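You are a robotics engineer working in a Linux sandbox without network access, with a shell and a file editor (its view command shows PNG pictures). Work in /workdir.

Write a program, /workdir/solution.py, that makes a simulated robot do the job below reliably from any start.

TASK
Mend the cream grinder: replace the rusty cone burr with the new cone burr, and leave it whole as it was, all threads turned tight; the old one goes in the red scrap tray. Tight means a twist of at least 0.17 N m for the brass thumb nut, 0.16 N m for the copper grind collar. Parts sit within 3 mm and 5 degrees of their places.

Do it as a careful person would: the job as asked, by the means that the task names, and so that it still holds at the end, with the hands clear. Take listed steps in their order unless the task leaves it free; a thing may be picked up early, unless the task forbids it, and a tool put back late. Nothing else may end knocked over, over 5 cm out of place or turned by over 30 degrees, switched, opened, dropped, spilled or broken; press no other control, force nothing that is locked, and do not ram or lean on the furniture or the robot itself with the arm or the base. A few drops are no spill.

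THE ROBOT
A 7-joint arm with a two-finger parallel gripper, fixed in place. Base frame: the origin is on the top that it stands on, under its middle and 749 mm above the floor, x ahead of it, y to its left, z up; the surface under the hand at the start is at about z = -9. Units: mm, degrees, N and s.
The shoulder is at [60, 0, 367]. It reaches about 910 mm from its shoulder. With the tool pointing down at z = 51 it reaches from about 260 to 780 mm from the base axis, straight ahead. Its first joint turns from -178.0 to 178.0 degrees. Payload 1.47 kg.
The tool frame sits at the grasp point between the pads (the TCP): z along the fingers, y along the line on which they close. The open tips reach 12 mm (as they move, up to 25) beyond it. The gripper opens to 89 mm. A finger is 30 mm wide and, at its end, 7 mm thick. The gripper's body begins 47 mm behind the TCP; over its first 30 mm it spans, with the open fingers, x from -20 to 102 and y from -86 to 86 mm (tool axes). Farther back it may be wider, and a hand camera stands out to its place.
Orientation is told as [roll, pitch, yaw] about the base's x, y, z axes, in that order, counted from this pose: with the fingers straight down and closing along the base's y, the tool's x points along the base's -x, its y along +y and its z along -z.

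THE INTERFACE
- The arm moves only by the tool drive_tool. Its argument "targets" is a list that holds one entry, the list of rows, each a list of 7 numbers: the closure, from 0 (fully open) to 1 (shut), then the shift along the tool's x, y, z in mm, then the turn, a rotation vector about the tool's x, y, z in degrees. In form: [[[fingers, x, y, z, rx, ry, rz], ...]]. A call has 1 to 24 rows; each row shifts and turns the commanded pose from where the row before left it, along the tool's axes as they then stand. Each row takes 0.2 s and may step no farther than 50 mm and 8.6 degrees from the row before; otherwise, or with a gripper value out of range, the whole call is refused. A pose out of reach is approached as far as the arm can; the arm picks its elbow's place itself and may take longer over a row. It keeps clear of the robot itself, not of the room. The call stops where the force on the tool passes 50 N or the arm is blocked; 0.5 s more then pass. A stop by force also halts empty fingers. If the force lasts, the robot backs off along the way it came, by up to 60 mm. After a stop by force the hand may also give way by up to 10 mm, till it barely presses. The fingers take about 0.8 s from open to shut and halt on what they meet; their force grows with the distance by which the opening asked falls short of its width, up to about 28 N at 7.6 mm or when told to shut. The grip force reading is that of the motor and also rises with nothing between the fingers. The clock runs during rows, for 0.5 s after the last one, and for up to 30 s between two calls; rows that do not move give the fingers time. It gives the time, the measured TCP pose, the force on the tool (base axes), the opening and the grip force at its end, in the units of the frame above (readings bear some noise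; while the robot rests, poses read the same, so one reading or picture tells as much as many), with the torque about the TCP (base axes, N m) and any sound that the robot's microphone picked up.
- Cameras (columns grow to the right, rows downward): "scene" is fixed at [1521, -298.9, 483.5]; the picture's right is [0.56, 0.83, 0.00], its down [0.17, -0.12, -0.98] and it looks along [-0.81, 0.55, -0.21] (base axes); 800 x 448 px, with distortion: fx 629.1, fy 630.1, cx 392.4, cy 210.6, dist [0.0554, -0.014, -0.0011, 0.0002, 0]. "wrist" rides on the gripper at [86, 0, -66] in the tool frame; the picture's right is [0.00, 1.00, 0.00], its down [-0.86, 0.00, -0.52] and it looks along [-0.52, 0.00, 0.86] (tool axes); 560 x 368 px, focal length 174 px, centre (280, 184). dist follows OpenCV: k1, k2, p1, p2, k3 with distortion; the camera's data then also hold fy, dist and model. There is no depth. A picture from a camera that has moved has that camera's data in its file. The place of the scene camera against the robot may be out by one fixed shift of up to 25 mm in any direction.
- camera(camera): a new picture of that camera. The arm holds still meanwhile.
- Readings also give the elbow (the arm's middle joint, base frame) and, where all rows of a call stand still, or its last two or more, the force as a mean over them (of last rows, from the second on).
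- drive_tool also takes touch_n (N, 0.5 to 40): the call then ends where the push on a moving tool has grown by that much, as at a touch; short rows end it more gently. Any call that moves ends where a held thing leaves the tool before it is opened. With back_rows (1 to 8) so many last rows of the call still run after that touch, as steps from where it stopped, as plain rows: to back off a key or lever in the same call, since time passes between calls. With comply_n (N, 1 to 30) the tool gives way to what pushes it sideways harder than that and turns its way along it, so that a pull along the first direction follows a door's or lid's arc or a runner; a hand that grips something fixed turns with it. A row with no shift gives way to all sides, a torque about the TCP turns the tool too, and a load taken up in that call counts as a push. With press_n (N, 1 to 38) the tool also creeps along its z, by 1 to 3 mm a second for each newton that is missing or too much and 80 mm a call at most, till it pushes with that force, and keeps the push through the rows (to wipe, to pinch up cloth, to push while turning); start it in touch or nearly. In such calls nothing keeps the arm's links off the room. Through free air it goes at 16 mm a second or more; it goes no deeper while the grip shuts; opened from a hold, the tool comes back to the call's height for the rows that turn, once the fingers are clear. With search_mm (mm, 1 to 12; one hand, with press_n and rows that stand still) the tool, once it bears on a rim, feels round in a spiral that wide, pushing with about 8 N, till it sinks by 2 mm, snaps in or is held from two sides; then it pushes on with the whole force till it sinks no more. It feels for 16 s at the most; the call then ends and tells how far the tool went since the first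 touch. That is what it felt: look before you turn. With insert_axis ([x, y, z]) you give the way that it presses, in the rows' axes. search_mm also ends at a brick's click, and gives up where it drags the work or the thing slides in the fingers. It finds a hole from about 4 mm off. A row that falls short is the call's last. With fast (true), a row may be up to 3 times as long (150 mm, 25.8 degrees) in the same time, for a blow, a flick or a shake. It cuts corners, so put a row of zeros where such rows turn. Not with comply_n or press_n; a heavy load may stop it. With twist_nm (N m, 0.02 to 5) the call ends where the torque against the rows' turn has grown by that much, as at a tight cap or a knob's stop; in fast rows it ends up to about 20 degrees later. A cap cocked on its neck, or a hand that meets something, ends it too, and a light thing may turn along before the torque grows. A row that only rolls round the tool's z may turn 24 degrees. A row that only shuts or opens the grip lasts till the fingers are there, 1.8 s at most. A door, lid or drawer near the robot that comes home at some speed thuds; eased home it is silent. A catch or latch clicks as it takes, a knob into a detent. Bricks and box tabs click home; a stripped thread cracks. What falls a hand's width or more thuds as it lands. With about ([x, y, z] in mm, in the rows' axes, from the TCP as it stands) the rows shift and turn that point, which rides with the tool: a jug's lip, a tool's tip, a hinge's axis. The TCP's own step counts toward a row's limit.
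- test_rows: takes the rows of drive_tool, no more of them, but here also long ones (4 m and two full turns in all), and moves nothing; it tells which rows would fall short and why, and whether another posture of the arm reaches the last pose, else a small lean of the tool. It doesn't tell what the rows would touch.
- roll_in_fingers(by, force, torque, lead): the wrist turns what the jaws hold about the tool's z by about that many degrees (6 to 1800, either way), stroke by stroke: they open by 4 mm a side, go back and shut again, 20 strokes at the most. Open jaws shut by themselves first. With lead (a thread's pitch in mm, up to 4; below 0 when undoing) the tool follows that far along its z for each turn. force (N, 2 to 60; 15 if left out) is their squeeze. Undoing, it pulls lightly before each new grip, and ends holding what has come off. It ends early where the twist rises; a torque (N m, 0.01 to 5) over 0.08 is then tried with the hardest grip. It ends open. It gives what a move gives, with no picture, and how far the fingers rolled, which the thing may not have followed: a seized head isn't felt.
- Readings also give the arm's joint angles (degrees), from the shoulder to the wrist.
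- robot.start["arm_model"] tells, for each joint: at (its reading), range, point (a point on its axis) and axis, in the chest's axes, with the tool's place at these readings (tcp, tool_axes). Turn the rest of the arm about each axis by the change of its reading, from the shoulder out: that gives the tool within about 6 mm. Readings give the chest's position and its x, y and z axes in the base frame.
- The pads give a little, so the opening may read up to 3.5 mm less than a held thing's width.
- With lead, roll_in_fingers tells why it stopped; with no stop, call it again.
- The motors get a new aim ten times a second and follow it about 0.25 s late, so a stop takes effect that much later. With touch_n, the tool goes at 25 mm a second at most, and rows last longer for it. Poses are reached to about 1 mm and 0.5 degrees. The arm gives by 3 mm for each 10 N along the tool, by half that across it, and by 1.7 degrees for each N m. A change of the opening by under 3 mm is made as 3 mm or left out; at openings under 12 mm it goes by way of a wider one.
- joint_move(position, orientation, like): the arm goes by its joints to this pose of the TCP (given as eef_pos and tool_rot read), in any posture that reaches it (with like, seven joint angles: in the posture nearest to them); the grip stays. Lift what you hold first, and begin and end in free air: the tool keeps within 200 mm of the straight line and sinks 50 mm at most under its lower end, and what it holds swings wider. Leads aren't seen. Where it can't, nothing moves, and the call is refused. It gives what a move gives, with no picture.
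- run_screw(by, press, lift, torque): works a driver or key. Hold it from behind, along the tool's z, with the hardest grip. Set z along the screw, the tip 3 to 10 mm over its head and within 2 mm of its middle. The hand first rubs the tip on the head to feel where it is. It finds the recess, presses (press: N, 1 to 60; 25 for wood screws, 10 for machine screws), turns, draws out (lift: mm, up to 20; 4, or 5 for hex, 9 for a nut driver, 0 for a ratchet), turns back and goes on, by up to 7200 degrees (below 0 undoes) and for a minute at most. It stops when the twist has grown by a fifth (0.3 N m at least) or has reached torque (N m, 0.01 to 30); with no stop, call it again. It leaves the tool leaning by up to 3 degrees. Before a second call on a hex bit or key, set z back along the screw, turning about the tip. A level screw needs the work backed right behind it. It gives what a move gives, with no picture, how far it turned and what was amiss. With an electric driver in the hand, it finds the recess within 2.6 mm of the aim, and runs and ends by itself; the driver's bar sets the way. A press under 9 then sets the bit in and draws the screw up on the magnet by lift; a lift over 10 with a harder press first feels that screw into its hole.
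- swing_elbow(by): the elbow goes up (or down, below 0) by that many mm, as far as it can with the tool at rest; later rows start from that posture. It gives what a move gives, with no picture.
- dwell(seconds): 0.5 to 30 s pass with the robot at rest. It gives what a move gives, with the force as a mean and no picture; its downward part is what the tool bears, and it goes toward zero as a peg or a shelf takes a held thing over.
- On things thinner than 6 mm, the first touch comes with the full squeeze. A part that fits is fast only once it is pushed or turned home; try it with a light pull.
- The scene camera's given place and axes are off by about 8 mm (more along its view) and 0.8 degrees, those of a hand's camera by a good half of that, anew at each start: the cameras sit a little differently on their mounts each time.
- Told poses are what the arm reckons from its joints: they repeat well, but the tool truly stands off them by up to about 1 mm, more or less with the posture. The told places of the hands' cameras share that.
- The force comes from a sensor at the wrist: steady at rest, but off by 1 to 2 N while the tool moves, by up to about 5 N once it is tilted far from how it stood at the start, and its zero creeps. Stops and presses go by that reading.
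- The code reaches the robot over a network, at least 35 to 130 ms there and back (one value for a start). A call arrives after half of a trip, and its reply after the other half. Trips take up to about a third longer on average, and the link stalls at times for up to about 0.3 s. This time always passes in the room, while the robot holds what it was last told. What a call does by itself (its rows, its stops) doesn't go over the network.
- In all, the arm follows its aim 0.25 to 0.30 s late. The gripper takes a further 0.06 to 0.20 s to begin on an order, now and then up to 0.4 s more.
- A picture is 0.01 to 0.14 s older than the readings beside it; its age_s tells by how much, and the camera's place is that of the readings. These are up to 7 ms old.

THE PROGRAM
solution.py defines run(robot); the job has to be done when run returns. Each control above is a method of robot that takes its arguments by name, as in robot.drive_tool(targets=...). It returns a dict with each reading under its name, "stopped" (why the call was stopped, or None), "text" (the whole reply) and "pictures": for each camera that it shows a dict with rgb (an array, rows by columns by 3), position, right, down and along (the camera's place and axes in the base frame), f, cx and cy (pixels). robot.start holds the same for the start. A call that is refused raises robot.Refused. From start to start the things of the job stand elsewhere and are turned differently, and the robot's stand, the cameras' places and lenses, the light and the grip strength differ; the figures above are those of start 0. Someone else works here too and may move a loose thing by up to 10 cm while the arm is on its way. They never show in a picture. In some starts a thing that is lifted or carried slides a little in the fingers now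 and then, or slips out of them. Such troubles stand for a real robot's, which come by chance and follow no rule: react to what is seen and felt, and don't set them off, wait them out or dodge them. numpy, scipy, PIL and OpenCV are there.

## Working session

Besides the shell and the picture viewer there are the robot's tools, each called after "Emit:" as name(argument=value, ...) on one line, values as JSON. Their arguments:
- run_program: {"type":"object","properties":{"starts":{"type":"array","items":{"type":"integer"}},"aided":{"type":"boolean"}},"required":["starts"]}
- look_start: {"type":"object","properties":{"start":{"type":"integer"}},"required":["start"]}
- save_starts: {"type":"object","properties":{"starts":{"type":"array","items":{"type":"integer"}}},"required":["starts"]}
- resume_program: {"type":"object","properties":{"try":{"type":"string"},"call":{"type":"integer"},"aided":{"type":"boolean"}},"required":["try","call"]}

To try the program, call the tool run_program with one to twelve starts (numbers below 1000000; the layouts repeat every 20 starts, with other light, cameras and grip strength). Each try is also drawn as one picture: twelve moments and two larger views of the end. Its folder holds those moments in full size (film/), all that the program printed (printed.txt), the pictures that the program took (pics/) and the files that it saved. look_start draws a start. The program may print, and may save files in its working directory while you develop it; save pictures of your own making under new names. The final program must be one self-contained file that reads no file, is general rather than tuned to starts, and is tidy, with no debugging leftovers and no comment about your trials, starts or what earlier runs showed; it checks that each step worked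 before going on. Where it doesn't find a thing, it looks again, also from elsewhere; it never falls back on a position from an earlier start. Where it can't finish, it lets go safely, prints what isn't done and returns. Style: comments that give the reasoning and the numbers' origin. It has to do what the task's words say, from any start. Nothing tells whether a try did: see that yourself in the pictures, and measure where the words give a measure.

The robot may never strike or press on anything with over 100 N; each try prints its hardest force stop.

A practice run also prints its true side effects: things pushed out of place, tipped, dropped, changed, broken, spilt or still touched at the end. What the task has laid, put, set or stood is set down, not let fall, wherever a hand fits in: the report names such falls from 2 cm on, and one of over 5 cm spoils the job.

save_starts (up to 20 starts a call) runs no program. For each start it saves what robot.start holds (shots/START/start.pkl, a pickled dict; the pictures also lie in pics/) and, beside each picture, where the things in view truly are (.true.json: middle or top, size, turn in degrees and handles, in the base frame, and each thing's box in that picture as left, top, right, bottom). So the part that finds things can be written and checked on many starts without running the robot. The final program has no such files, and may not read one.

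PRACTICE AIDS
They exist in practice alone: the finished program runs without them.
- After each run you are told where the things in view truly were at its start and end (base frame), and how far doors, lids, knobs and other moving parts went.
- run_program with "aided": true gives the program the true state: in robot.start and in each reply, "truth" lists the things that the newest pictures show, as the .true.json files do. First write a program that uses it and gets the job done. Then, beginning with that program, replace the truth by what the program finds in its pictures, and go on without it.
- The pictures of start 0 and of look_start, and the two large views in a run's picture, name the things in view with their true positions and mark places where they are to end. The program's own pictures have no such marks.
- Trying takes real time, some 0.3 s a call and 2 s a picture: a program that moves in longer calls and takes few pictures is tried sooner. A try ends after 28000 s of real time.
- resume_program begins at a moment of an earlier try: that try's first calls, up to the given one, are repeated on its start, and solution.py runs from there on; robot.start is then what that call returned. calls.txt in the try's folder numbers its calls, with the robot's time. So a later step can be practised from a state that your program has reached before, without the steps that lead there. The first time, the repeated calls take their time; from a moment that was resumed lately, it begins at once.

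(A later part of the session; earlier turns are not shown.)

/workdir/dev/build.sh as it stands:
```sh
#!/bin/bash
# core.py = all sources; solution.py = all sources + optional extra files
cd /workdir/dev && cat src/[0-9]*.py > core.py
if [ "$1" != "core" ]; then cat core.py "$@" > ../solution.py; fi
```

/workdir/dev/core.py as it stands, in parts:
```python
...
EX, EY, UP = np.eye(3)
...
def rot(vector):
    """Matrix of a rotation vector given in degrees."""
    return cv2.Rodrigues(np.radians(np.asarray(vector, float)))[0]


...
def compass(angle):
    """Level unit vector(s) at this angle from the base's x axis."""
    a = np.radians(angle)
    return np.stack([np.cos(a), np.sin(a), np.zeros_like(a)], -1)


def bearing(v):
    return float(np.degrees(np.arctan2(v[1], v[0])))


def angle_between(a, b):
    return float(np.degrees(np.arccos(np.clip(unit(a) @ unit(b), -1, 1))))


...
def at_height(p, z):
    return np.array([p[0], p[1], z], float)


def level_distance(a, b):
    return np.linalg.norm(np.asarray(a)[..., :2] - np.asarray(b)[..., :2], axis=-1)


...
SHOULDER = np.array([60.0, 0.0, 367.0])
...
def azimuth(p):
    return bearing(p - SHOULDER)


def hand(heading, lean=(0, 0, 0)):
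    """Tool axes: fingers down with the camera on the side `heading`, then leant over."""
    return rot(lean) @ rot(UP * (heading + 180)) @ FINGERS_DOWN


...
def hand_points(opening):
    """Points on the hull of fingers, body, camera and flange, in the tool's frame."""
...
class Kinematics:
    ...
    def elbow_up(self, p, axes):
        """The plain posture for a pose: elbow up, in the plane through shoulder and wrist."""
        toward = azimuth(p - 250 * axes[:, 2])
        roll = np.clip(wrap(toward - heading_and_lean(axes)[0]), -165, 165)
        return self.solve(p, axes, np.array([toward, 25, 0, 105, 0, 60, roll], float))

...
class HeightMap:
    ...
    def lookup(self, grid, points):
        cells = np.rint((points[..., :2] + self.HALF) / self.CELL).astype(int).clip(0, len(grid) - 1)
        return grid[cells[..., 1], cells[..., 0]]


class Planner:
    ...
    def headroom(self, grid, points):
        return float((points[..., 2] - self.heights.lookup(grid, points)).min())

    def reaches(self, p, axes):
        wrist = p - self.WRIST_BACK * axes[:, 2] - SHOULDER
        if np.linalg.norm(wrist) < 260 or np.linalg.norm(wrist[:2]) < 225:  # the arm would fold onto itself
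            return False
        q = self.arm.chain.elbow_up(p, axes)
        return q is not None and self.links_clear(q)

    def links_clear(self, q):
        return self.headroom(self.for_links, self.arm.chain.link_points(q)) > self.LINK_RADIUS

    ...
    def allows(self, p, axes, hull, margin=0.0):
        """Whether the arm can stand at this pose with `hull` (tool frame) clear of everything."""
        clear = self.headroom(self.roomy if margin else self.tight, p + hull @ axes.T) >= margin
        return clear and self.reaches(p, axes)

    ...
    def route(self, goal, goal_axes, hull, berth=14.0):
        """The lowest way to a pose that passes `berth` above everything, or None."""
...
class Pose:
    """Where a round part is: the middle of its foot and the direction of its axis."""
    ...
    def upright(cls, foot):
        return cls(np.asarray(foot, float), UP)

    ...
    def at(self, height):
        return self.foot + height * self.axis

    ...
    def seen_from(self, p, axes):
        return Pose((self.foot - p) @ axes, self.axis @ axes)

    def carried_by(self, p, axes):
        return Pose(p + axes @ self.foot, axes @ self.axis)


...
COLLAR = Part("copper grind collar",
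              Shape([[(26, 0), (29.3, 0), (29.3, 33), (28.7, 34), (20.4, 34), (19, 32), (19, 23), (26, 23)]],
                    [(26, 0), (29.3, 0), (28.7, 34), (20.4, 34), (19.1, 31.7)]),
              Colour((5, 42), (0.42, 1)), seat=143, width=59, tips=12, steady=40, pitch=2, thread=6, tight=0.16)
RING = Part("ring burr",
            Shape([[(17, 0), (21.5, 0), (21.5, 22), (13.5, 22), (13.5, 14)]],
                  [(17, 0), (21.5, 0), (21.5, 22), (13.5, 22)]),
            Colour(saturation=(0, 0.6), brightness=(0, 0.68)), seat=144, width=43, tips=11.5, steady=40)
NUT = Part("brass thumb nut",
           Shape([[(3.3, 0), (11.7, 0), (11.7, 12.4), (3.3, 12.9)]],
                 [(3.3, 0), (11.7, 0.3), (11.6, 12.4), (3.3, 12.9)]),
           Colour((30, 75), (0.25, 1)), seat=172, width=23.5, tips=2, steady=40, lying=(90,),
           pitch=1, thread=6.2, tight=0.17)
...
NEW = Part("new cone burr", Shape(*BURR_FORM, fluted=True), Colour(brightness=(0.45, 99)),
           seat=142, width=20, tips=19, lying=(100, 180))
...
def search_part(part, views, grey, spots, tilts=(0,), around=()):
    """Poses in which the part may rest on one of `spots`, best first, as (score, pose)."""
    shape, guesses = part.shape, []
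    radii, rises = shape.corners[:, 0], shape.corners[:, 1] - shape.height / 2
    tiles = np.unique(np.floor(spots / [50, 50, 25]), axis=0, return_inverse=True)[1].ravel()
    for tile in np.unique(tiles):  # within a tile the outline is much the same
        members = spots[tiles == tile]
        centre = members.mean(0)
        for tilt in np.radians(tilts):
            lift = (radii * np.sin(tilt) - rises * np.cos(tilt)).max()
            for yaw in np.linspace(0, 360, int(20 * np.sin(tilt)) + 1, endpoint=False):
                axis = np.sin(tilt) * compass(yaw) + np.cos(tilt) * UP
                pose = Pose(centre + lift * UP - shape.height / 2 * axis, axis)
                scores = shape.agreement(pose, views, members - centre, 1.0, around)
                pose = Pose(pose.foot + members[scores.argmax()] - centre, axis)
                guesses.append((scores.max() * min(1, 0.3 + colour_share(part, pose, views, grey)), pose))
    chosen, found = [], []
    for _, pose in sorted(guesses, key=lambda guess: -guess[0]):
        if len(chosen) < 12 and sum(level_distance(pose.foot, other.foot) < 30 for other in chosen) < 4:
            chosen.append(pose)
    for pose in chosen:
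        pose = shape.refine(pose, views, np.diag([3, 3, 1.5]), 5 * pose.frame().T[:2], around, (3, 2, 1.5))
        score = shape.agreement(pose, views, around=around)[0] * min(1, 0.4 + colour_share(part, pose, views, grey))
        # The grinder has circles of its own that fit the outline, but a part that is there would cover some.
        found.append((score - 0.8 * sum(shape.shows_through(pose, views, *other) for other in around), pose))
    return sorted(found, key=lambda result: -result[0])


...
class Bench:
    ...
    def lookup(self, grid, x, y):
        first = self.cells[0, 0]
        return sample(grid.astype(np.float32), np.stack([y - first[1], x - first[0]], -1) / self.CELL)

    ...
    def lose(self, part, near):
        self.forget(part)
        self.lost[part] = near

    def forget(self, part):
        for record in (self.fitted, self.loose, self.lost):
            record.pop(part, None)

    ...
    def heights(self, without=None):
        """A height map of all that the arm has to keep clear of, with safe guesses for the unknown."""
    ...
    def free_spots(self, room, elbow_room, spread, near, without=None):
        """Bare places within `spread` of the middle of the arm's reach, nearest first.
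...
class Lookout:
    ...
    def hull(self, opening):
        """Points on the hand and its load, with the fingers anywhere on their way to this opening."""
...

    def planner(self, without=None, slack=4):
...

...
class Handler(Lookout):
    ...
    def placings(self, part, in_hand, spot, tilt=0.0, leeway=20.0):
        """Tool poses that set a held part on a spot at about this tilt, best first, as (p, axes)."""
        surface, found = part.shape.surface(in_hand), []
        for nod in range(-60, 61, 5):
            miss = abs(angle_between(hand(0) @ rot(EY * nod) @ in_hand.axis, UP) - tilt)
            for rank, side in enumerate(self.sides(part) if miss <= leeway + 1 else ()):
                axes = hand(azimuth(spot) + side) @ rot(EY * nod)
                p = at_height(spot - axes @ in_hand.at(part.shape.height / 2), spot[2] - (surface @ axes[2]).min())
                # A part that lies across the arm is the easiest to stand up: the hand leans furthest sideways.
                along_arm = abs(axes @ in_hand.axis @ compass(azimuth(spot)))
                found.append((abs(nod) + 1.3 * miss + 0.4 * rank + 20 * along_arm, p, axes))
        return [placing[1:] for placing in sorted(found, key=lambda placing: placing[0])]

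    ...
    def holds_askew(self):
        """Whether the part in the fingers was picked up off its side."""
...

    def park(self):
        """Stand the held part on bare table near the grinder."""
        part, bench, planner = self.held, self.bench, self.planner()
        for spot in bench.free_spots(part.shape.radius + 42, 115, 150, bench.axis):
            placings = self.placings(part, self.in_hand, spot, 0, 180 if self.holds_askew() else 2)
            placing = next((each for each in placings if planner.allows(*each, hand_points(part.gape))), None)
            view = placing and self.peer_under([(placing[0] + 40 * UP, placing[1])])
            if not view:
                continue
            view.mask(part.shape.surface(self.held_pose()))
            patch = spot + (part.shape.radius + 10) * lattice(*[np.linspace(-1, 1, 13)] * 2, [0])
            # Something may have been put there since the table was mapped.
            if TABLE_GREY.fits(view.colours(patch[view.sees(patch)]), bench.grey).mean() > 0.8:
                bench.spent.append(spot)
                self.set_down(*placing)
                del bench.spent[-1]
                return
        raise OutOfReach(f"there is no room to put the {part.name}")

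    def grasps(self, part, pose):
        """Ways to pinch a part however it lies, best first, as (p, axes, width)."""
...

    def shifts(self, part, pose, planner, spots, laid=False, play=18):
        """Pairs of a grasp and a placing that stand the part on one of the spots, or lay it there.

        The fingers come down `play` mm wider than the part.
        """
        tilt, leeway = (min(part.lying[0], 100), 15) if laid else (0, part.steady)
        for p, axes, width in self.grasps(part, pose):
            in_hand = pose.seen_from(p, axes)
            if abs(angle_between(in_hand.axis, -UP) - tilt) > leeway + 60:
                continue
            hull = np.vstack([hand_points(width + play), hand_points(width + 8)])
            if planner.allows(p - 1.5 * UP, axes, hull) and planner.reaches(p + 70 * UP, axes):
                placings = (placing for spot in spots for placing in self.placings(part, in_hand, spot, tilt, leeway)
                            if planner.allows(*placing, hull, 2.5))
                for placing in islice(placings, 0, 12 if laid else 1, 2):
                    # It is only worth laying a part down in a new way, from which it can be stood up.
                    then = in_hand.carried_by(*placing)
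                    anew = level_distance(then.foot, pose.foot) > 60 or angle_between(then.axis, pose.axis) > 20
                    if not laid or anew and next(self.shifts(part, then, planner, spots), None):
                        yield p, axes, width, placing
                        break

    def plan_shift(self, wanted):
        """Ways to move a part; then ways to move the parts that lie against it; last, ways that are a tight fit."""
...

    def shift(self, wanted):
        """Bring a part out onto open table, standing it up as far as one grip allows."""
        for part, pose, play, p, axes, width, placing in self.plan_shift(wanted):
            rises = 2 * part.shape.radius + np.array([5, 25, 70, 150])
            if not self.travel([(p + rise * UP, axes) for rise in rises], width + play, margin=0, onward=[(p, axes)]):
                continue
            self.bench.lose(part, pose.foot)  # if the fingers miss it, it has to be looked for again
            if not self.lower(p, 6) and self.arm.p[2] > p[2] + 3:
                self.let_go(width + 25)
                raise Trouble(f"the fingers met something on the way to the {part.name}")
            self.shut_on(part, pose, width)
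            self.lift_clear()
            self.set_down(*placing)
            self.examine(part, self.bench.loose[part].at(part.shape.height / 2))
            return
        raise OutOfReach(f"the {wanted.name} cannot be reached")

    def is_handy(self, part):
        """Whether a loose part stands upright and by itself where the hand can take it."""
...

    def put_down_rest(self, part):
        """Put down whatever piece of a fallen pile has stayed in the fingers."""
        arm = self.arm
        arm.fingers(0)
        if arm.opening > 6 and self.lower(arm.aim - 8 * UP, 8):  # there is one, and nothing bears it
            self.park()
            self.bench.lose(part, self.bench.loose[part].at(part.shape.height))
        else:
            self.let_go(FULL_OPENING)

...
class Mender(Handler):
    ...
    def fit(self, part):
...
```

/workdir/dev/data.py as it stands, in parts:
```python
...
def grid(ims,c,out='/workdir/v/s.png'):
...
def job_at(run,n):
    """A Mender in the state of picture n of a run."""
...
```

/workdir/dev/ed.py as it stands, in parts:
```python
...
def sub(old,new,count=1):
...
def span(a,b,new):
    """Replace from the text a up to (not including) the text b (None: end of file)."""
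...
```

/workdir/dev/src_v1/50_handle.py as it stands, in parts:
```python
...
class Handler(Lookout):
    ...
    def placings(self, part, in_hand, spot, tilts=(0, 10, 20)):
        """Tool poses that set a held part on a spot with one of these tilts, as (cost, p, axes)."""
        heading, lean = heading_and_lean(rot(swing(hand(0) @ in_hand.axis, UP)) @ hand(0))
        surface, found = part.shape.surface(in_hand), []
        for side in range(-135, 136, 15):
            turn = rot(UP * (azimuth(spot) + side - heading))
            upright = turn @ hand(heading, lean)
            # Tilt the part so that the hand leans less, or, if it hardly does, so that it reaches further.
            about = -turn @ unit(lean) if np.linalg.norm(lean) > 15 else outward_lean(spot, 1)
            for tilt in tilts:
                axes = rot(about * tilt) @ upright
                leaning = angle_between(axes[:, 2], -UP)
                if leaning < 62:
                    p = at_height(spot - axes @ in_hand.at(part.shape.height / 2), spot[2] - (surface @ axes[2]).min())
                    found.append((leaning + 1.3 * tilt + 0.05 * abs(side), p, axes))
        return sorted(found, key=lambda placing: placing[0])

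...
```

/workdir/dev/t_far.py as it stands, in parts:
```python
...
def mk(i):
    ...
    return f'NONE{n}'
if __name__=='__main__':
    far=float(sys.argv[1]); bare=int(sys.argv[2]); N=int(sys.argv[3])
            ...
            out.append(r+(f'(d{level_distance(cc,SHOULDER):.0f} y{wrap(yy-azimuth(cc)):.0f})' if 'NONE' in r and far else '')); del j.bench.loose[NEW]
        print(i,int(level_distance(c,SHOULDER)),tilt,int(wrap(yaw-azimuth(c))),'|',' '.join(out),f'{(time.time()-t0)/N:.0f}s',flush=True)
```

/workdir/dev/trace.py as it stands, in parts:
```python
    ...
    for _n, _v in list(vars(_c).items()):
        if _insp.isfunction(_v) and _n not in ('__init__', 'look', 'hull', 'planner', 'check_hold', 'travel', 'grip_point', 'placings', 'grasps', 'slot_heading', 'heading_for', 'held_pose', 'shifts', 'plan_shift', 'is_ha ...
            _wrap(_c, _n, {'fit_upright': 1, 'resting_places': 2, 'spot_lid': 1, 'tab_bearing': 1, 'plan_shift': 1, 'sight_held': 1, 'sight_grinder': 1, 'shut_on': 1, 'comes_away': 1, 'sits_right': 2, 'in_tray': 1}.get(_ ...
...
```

```bash
cd /workdir/dev; cat > t_seq.py <<'E'
from t_far import *
import collections
def step(j):
    for part,pose,play,p,R,w,pl in j.plan_shift(NEW):
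        top=at_height(SHOULDER+400*compass(azimuth(p)),395); put(j,top,hand(azimuth(p))); j.arm.opening=89; P=j.planner(); hull=j.hull(w+play)
        for rise in 2*part.shape.radius+np.array([5,25,70,150]):
            if P.allows(p+rise*UP,R,hull) and P.route(p+rise*UP,R,hull):
                q=j.arm.chain.elbow_up(*pl); q0=j.arm.chain.elbow_up(p,R); then=pose.seen_from(p,R).carried_by(*pl)
                return then,f"{'E' if abs(R[:,1]@pose.axis)>0.7 else 's' if play<10 else 'a'}{angle_between(R[:,2],-UP):.0f}>{angle_between(pl[1][:,2],-UP):.0f}/{then.tilt:.0f}@{level_distance(pl[0],SHOULDER):.0f},{azimuth(pl[0]):.0f}"+('!' if q[5]<10 else '')
    return None,'NONE'
if __name__=='__main__':
    bare=int(sys.argv[1]); N=int(sys.argv[2])
    for i in map(int,sys.argv[3:]):
        j,c,tilt,yaw=mk(i); rng=np.random.default_rng(i); t0=time.time(); out=[]
        if bare: j.bench.fitted={}
        for k in range(N):
            cc=c+rng.normal(0,[1.2,1.2,0.6]); yy=yaw+rng.normal(0,3); tt=tilt+rng.normal(0,1.5)*(tilt>0); seq=[]
            for n in range(5):
                a=np.sin(np.radians(tt))*compass(yy)+np.cos(np.radians(tt))*UP; j.bench.loose[NEW]=Pose(cc-15*a,a)
                if j.is_handy(NEW): break
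                then,s=step(j); seq.append(s)
                if then is None or then.tilt<40: break
                cc=at_height(then.at(15),j.bench.z+12.3)+rng.normal(0,[2,2,0.6]); yy=bearing(then.axis)+rng.normal(0,4); tt=100+rng.normal(0,1.5)
            out.append(' '.join(seq))
        print(i,int(level_distance(c,SHOULDER)),tilt,'|',' | '.join(out),f'{(time.time()-t0)/N:.0f}s',flush=True)
E
(timeout 280 python3 t_seq.py 0 4 19 0 1 > /tmp/a.txt 2>&1 &) ; timeout 280 python3 t_seq.py 0 4 10 11 12 14; sleep 20; cat /tmp/a.txt
```

```text
10 700 100 | a50>40/10@555,1 | a49>40/10@555,1 | a49>40/10@555,1 | a1>0/100@539,4 a5>0/95@535,-1 a51>40/10@555,1 2s
11 724 100 | a10>10/100@540,17 a7>60/30@537,13 | a11>10/100@540,17 a6>0/95@533,13 a47>40/10@555,15 | a10>10/100@540,17 a6>0/95@533,13 a49>40/10@555,15 | a11>10/100@540,17 a9>60/30@535,13 4s
12 621 100 | a13>15/100@537,9 a6>0/95@531,5 a49>40/10@553,7 | a14>15/100@537,9 a9>60/30@527,7! | a12>10/100@537,10 a5>0/95@531,5 a53>40/10@552,7 | a14>15/100@537,9 a6>0/95@531,5 a52>40/10@553,7 4s
14 417 100 | a1>0/100@404,-1 a9>60/30@415,2 | a0>0/100@404,-1 a9>60/30@400,0 | a1>0/100@404,-1 a4>0/95@400,-1 a8>60/30@406,2 | a2>0/100@404,-1 a10>60/30@400,0 3s
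19 720 100 | a34>30/100@534,14 a6>5/100@534,14 a8>0/95@527,10 a5>5/100@534,14 a9>60/30@523,12! | E5>0/100@527,13 a10>60/30@528,11! | a21>15/100@534,14 a5>5/100@534,14 a12>60/30@529,12! | a29>25/100@534,14 a9>60/30@526,13! 8s
0 633 100 | a16>15/100@538,14 a8>60/30@527,11! | a12>10/100@537,11 a7>0/95@530,9 a6>5/100@538,14 a5>0/95@530,9 a5>5/100@536,13 | a15>15/100@537,13 a12>60/30@527,11! | a17>15/100@538,14 a9>60/30@527,11! 4s
1 737 100 | a15>0/100@535,19 a50>40/10@551,17 | a15>0/100@535,19 a50>40/10@551,17 | a15>5/100@535,19 a50>40/10@551,17 | a15>0/100@535,19 a50>40/10@551,17 3s
```

```bash
cd /workdir/dev; sed -n '/^class Pose/,/def agreement/p' src/20_vision.py
```

```text
class Pose:
    """Where a round part is: the middle of its foot and the direction of its axis."""
    foot: np.ndarray
    axis: np.ndarray

    @classmethod
    def upright(cls, foot):
        return cls(np.asarray(foot, float), UP)

    @property
    def tilt(self):
        return angle_between(self.axis, UP)

    def at(self, height):
        return self.foot + height * self.axis

    def frame(self):
        side = unit(np.cross(EY if abs(self.axis[1]) < 0.9 else EX, self.axis))
        return np.column_stack([side, np.cross(self.axis, side), self.axis])

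    def seen_from(self, p, axes):
        return Pose((self.foot - p) @ axes, self.axis @ axes)

    def carried_by(self, p, axes):
        return Pose(p + axes @ self.foot, axes @ self.axis)


class Shape:
    """A solid of revolution: closed profiles of (radius, height), and the rims that show as edges."""

    CELL = 0.25

    def __init__(self, profiles, rims, fluted=False):
        self.fluted = fluted
        self.profiles = [np.array(profile, float) for profile in profiles]
        self.rims = np.array(rims, float)
        self.corners = np.vstack(self.profiles)
        self.radius, self.height = self.corners.max(0)
        self.solid = np.zeros((int(self.height / self.CELL) + 5, int(self.radius / self.CELL) + 3), np.uint8)
        for profile in self.profiles:
            cv2.fillPoly(self.solid, [np.rint(profile / self.CELL + [0, 2]).astype(np.int32)], 1)
        self.solid = cv2.erode(self.solid, np.ones((3, 3), np.uint8))

    def contains(self, points):
        """Which of these points, given in the shape's own frame, lie inside its body."""
        rows = np.rint(points[..., 2] / self.CELL + 2).astype(int).clip(0, self.solid.shape[0] - 1)
        columns = np.rint(np.hypot(points[..., 0], points[..., 1]) / self.CELL).astype(int)
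        return self.solid[rows, columns.clip(0, self.solid.shape[1] - 1)] > 0

    def hides(self, pose, points, eye):
        rays = points[:, None] + unit(eye - points)[:, None] * np.arange(0.7, 70, 0.9)[:, None]
        return self.contains((rays - pose.foot) @ pose.frame()).any(1)

    def outline(self, pose, eye, spacing=1.2, around=(), flutes=False):
        """Points and tangents of the edges that show from `eye`, past the (shape, pose) pairs `around`."""
        frame = pose.frame()
        local_eye = (eye - pose.foot) @ frame
        points, tangents = [], []
        for radius, height in self.rims:
            angles = np.linspace(0, 360, max(int(2 * np.pi * radius / spacing), 16), endpoint=False)
            points.append(radius * compass(angles) + height * UP)
            tangents.append(compass(angles + 90))
        for profile in self.profiles:
            # Profiles run up their outer side, and only that has a silhouette.
            for (r0, h0), (r1, h1) in zip(profile, profile[1:]):
                slope = (r1 - r0) / max(h1 - h0, 1e-6)
                cosine = (r0 + slope * (local_eye[2] - h0)) / max(np.hypot(*local_eye[:2]), 1e-6)
                if h1 - h0 < 3 or abs(cosine) > 0.9:
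                    continue
                rises = np.arange(spacing / 2, h1 - h0, spacing)[:, None]
                # Flutes show as streaks anywhere between the two silhouettes.
                for side in np.linspace(-1, 1, 7 if flutes else 2):
                    out = compass(bearing(local_eye) + side * np.degrees(np.arccos(cosine)))
                    points.append((r0 + slope * rises) * out + (h0 + rises) * UP)
                    tangents.append(np.tile(unit(slope * out + UP), (len(rises), 1)))
        points, tangents = np.vstack(points), np.vstack(tangents)
        # Points crowd where an edge runs toward the eye, so they are thinned out there.
        lengths = np.linalg.norm(np.cross(tangents, unit(points - local_eye)), axis=1)
        kept = np.diff(np.floor(np.cumsum(lengths)), prepend=-1) > 0
        points, tangents = pose.foot + points[kept] @ frame.T, tangents[kept] @ frame.T
        hidden = np.any([shape.hides(place, points, eye) for shape, place in ((self, pose), *around)], 0)
        return points[~hidden], tangents[~hidden]

    def shows_through(self, pose, views, shape, place):
        """How well those edges of another shape show (0 to 1) that this one should be hiding."""
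        found = []
        for view in views:
            points, tangents = shape.outline(place, view.eye)
            hidden = self.hides(pose, points, view.eye) & view.sees(points)
            found += view.follows(points, tangents)[hidden].tolist()
        return max(sum(found), 0) / max(len(found), 20)

    def surface(self, pose):
        """Points on the rims of the whole profile, which span the part's hull."""
        rings = self.corners[:, :1, None] * compass(np.arange(0, 360, 20)) + self.corners[:, 1:, None] * UP
        return pose.foot + rings.reshape(-1, 3) @ pose.frame().T

    def agreement(self, pose, views, shifts=np.zeros((1, 3)), blur=0.0, around=()):
```

```bash
cd /workdir/dev; python3 - <<'E'
from ed import *
sub('''    def surface(self, pose):
''','''    def resting(self, spot, tilt, yaw):
        """The pose in which it rests at this tilt with its middle over a spot."""
        sine, cosine = np.sin(np.radians(tilt)), np.cos(np.radians(tilt))
        axis = sine * compass(yaw) + cosine * UP
        lift = ((self.corners - [0, self.height / 2]) @ [sine, -cosine]).max()
        return Pose(spot + lift * UP - self.height / 2 * axis, axis)

    def surface(self, pose):
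''')
sub('''    radii, rises = shape.corners[:, 0], shape.corners[:, 1] - shape.height / 2
''','')
sub('''        for tilt in np.radians(tilts):
            lift = (radii * np.sin(tilt) - rises * np.cos(tilt)).max()
            for yaw in np.linspace(0, 360, int(20 * np.sin(tilt)) + 1, endpoint=False):
                axis = np.sin(tilt) * compass(yaw) + np.cos(tilt) * UP
                pose = Pose(centre + lift * UP - shape.height / 2 * axis, axis)
''','''        for tilt in tilts:
            for yaw in np.linspace(0, 360, int(20 * np.sin(np.radians(tilt))) + 1, endpoint=False):
                pose = shape.resting(centre, tilt, yaw)
''')
sub('''        return q is not None and self.links_clear(q)
''','''        # With the elbow swung far aside, there is no telling which posture the robot itself would pick.
        return q is not None and abs(q[2]) < 50 and self.links_clear(q)
''')
sub('''                # A part that lies across the arm is the easiest to stand up: the hand leans furthest sideways.
                along_arm = abs(axes @ in_hand.axis @ compass(azimuth(spot)))
                found.append((abs(nod) + 1.3 * miss + 0.4 * rank + 20 * along_arm, p, axes))
''','''                # The hand leans best across the arm: with the fingers pointing outward, the wrist has to flip over.
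                outward = max(axes[:, 2] @ compass(azimuth(spot)), 0)
                found.append((abs(nod) + 1.3 * miss + 0.4 * rank + 40 * outward ** 2, p, axes))
''')
sub('''        part, bench, planner = self.held, self.bench, self.planner()
        for spot in bench.free_spots(part.shape.radius + 42, 115, 150, bench.axis):
            placings = self.placings(part, self.in_hand, spot, 0, 180 if self.holds_askew() else 2)
''','''        part, bench, planner, askew = self.held, self.bench, self.planner(), self.holds_askew()
        for spot in bench.free_spots(part.shape.radius + 42, 115, 150, bench.axis):
            placings = self.placings(part, self.in_hand, spot, 0, 180 if askew else 2)
''')
sub('''                del bench.spent[-1]
''','''                del bench.spent[-1]
                if askew:  # it topples one way or the other as the fingers open
                    bench.lose(part, spot)
''')
sub('''            self.park()
            self.bench.lose(part, self.bench.loose[part].foot)
        for _ in range(5):''','''            self.park()
        for _ in range(5):''')
span('''    def shifts(self, part, pose''','''    def shift(self, wanted)''','''    def shifts(self, part, pose, planner, spots, tilt, leeway, play=18, welcome=lambda spot, axis: True):
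        """Grasps, each with a placing that leaves the part at about this tilt on one of the spots.

        The fingers come down `play` mm wider than the part. `welcome` may turn down a spot and a direction.
        """
        for p, axes, width in self.grasps(part, pose):
            in_hand = pose.seen_from(p, axes)
            if abs(angle_between(in_hand.axis, -UP) - tilt) > leeway + 60:
                continue
            hull = np.vstack([hand_points(width + play), hand_points(width + 8)])
            if planner.allows(p - 1.5 * UP, axes, hull) and planner.reaches(p + 70 * UP, axes):
                placings = (placing for spot in spots for placing in self.placings(part, in_hand, spot, tilt, leeway)
                            if welcome(spot, placing[1] @ in_hand.axis) and planner.allows(*placing, hull, 2.5))
                yield from ((p, axes, width, placing) for placing in islice(placings, 1))

    def roomy_spots(self, part, room):
        """A few places for a part. The hand can lean furthest far from tall things and at middling reach."""
        near, room = self.bench.loose[part].foot, part.shape.radius + room
        return [spot for wishes in ((190, 70), (150, 70), (190, 150), (150, 150), (115, 150))
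                for spot in self.bench.free_spots(room, *wishes, near, part)[:1]]

    def layings(self, part, planner, play, spots, leeway, scatter):
        """Shifts that lay a part down anew, so that it can be stood up next, even if it turns by `scatter`."""
        pose, tilt = self.bench.loose[part], min(part.lying[0], 100)

        @cache
        def can_be_stood(spot, yaw):
            return any(self.shifts(part, part.shape.resting(spot, tilt, yaw), planner, spots, 0, leeway))

        def welcome(spot, axis):
            anew = level_distance(spot, pose.foot) > 60 or angle_between(axis, pose.axis) > 20
            return anew and all(can_be_stood(tuple(spot), round(bearing(axis) + turn, -1)) for turn in scatter)

        return self.shifts(part, pose, planner, spots, tilt, 15, play, welcome)

    def plan_shift(self, wanted):
        """Ways to move a part; then ways to move the parts that lie against it; last, ways that are a tight fit."""
        bench = self.bench
        gaps = {part: np.linalg.norm(pose.foot - bench.loose[wanted].foot) for part, pose in bench.loose.items()}
        nearby = sorted((part for part in gaps if gaps[part] < 100 and not part.pieces), key=gaps.get)
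        for (play, slack), part in product(((18, 4), (8, 0)), nearby):
            pose, planner = bench.loose[part], self.planner(part, slack)
            # Picking a part up off its side takes more room than taking it upright.
            spots, wide_spots = self.roomy_spots(part, 45), self.roomy_spots(part, 85)
            for shifts in (self.shifts(part, pose, planner, spots, 0, part.steady, play),
                           self.layings(part, planner, play, wide_spots, 15, (0, -10, 10)),
                           self.layings(part, planner, play, wide_spots + spots, part.steady, (0,))):
                yield from ((part, pose, play, *shift) for shift in islice(shifts, 10))

''')
E
./build.sh core; (timeout 500 python3 t_seq.py 0 4 19 0 1 > /tmp/a.txt 2>&1 &) ; timeout 500 python3 t_seq.py 0 4 10 11 12 14; sleep 30; cat /tmp/a.txt
```

```text
10 700 100 | a50>40/10@555,1 | a49>40/10@555,1 | a49>40/10@555,1 | a1>0/100@524,2 a50>40/10@555,1 2s
11 724 100 | a10>10/100@534,15 a47>40/10@551,15 | a11>10/100@534,15 a51>40/10@551,15 | a8>5/100@533,14 a50>40/10@551,15 | a9>10/100@534,15 a49>40/10@551,15 6s
12 621 100 | a13>15/100@527,8 a51>40/10@553,7 | a11>10/100@525,8 a51>40/10@553,7 | a16>15/100@527,8 a48>40/10@553,7 | a15>15/100@527,8 a53>40/10@553,7 3s
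14 417 100 | a1>0/100@395,-0! a49>40/10@422,1 | a0>0/100@395,-0! a49>40/10@422,1 | a1>0/100@395,-0! a49>40/10@422,1 | a18>20/100@399,1 a52>40/10@422,1 11s
19 720 100 | a34>30/100@530,18 a51>40/10@550,12 | a45>25/85@548,13! a50>40/10@555,11 | a25>20/100@529,19 a50>40/10@550,12 | a25>20/100@529,19 a50>40/10@550,12 17s
0 633 100 | a16>15/100@523,12 a48>40/10@553,11 | a12>10/100@545,12 a52>40/10@553,11 | a9>10/100@554,12 a50>40/10@553,11 | a10>10/100@554,12 a52>40/10@553,11 3s
1 737 100 | a15>0/100@533,19 a50>40/10@551,17 | a15>0/100@533,19 a50>40/10@551,17 | a15>5/100@533,19 a50>40/10@551,17 | a15>0/100@532,19 a50>40/10@551,17 7s
```

```bash
cd /workdir/dev; (timeout 560 python3 t_near.py 24 059_start80 059_start85 059_start87 > /tmp/a.txt 2>&1 &) ; timeout 560 python3 t_near.py 24 059_start90 059_start93 059_start97; sleep 10; cat /tmp/a.txt
```

```text
059_start90 ok handy handy handy ok NONE(nut [-82. -50.] t0 y-175 d408) ok handy ok ok ok ok ok handy ok ok handy ok* handy handy ok ok* ok handy 4s
059_start93 handy NONE(nut [-4. 95.] t0 y107 d592) handy ok ok ok ok ok ok ok handy ok handy NONE(nut [ 32. -66.] t0 y32 d443) handy ok ok NONE(nut [29. 90.] t90 y-132 d569) ok handy snug handy ok handy 2s
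059_start97 ok ok ok snug ok* handy ok ok snug handy handy handy ok handy handy handy ok handy NONE(burr [83. -3.] t90 y179 d531) ok ok snug handy ok 5s
059_start80 ok ok handy ok handy handy handy ok ok handy ok NONE(collar [118.   1.] t180 y-104 d587) snug ok handy ok ok handy snug ok ok ok NONE(burr [79. -8.] t0 y92 d548) ok 8s
```

```bash
cd /workdir/dev; cat /tmp/a.txt; cat > t_dbg.py <<'E'
from t_near import *; import collections
ims=[]
for run,W,xy,t,y in (('059_start90',NUT,(-82,-50),0,0),('059_start93',NUT,(-4,95),0,0),('059_start93',NUT,(32,-66),0,0),('059_start97',RING,(83,-3),90,179),('059_start80',COLLAR,(118,1),180,0),('059_start80',RING,(79,-8),0,0)):
    f=sorted(glob.glob(f'../runs/{run}/p*_offer.pkl'))[0]; j=job_at(run,int(f.split('/')[-1][1:4])); b=j.bench; j.held=None; b.forget(W)
    c=b.axis+rot(UP*b.yaw)@[*xy,0]; H=b.heights(); pose=b.loose[W]=W.shape.resting(at_height(c,H.lookup(H.top,c)),t,y+b.yaw)
    P=j.planner(W,0); C=collections.Counter()
    for p,R,w in j.grasps(W,pose):
        h=P.headroom(P.tight,p-1.5*UP+hand_points(w+8)@R.T)
        C[(h>=0,P.reaches(p,R) and P.reaches(p+70*UP,R) if h>=0 else None)]+=1
    print(run,W.name,dict(C),len(list(j.plan_shift(W))),round(azimuth(c)),round(level_distance(c,SHOULDER)))
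    H=b.heights(); c=((pose.foot[:2]+1200)/4).astype(int); half=60
    ims.append(cv2.resize(np.ascontiguousarray(cv2.applyColorMap(np.sqrt(np.clip(H.top-b.z,0,255)*255).astype(np.uint8)[c[1]-half:c[1]+half,c[0]-half:c[0]+half],cv2.COLORMAP_JET)[::-1,:,::-1]),None,fx=3,fy=3,interpolation=0))
grid(ims,3)
E
python3 t_dbg.py
```

```text
059_start80 ok ok handy ok handy handy handy ok ok handy ok NONE(collar [118.   1.] t180 y-104 d587) snug ok handy ok ok handy snug ok ok ok NONE(burr [79. -8.] t0 y92 d548) ok 8s
059_start85 ok handy handy handy NONE(burr [107.   2.] t100 y148 d336) NONE(nut [-25.  82.] t0 y39 d477) ok ok handy handy ok ok ok ok handy snug handy ok ok snug ok NONE(nut [ 93. -29.] t90 y119 d317) ok ok 3s
059_start90 brass thumb nut {(False, None): 6000} 0 38 408
059_start93 brass thumb nut {(False, None): 6000} 0 71 592
059_start93 brass thumb nut {(False, None): 6000} 0 78 442
059_start97 ring burr {(False, None): 1767} 0 -33 531
059_start80 copper grind collar {(False, None): 5987, (True, True): 13} 0 36 587
059_start80 ring burr {(False, None): 6000} 0 36 547
```

View /workdir/v/s.png

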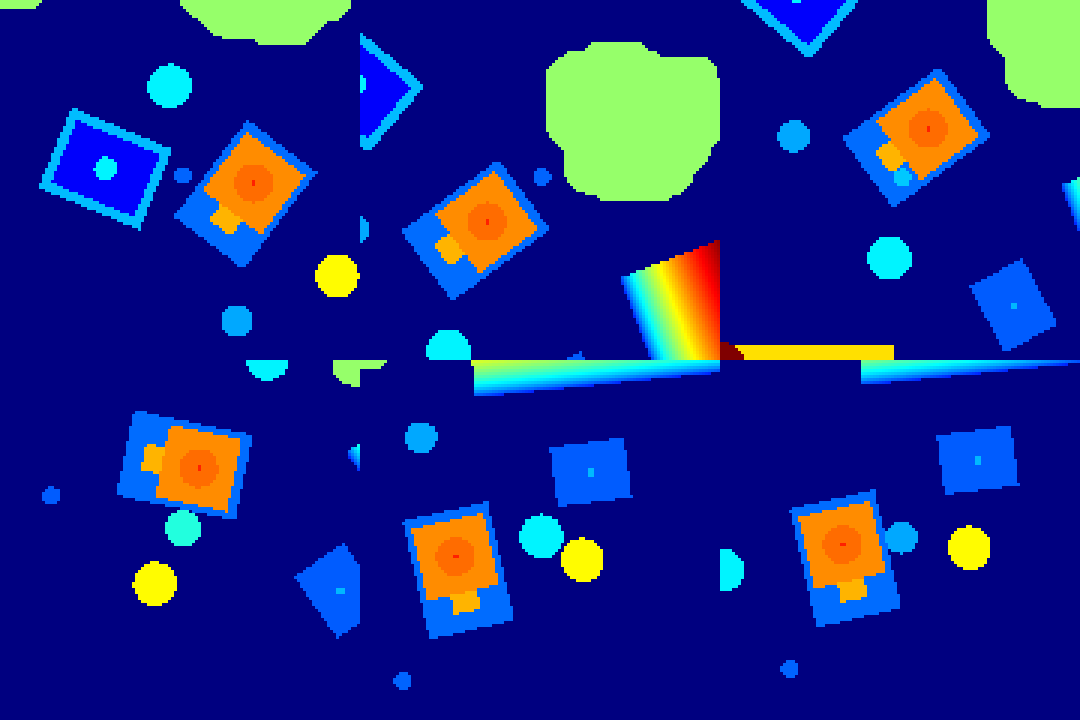

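```bash
cd /workdir/dev; pkill -f t_near; ./build.sh trace.py; sed -i "s/'sides_for', 'peer_under')/'sides_for', 'peer_under', 'layings', 'roomy_spots', 'holds_askew')/" trace.py; ./build.sh trace.py
```

```text
(no output)
```

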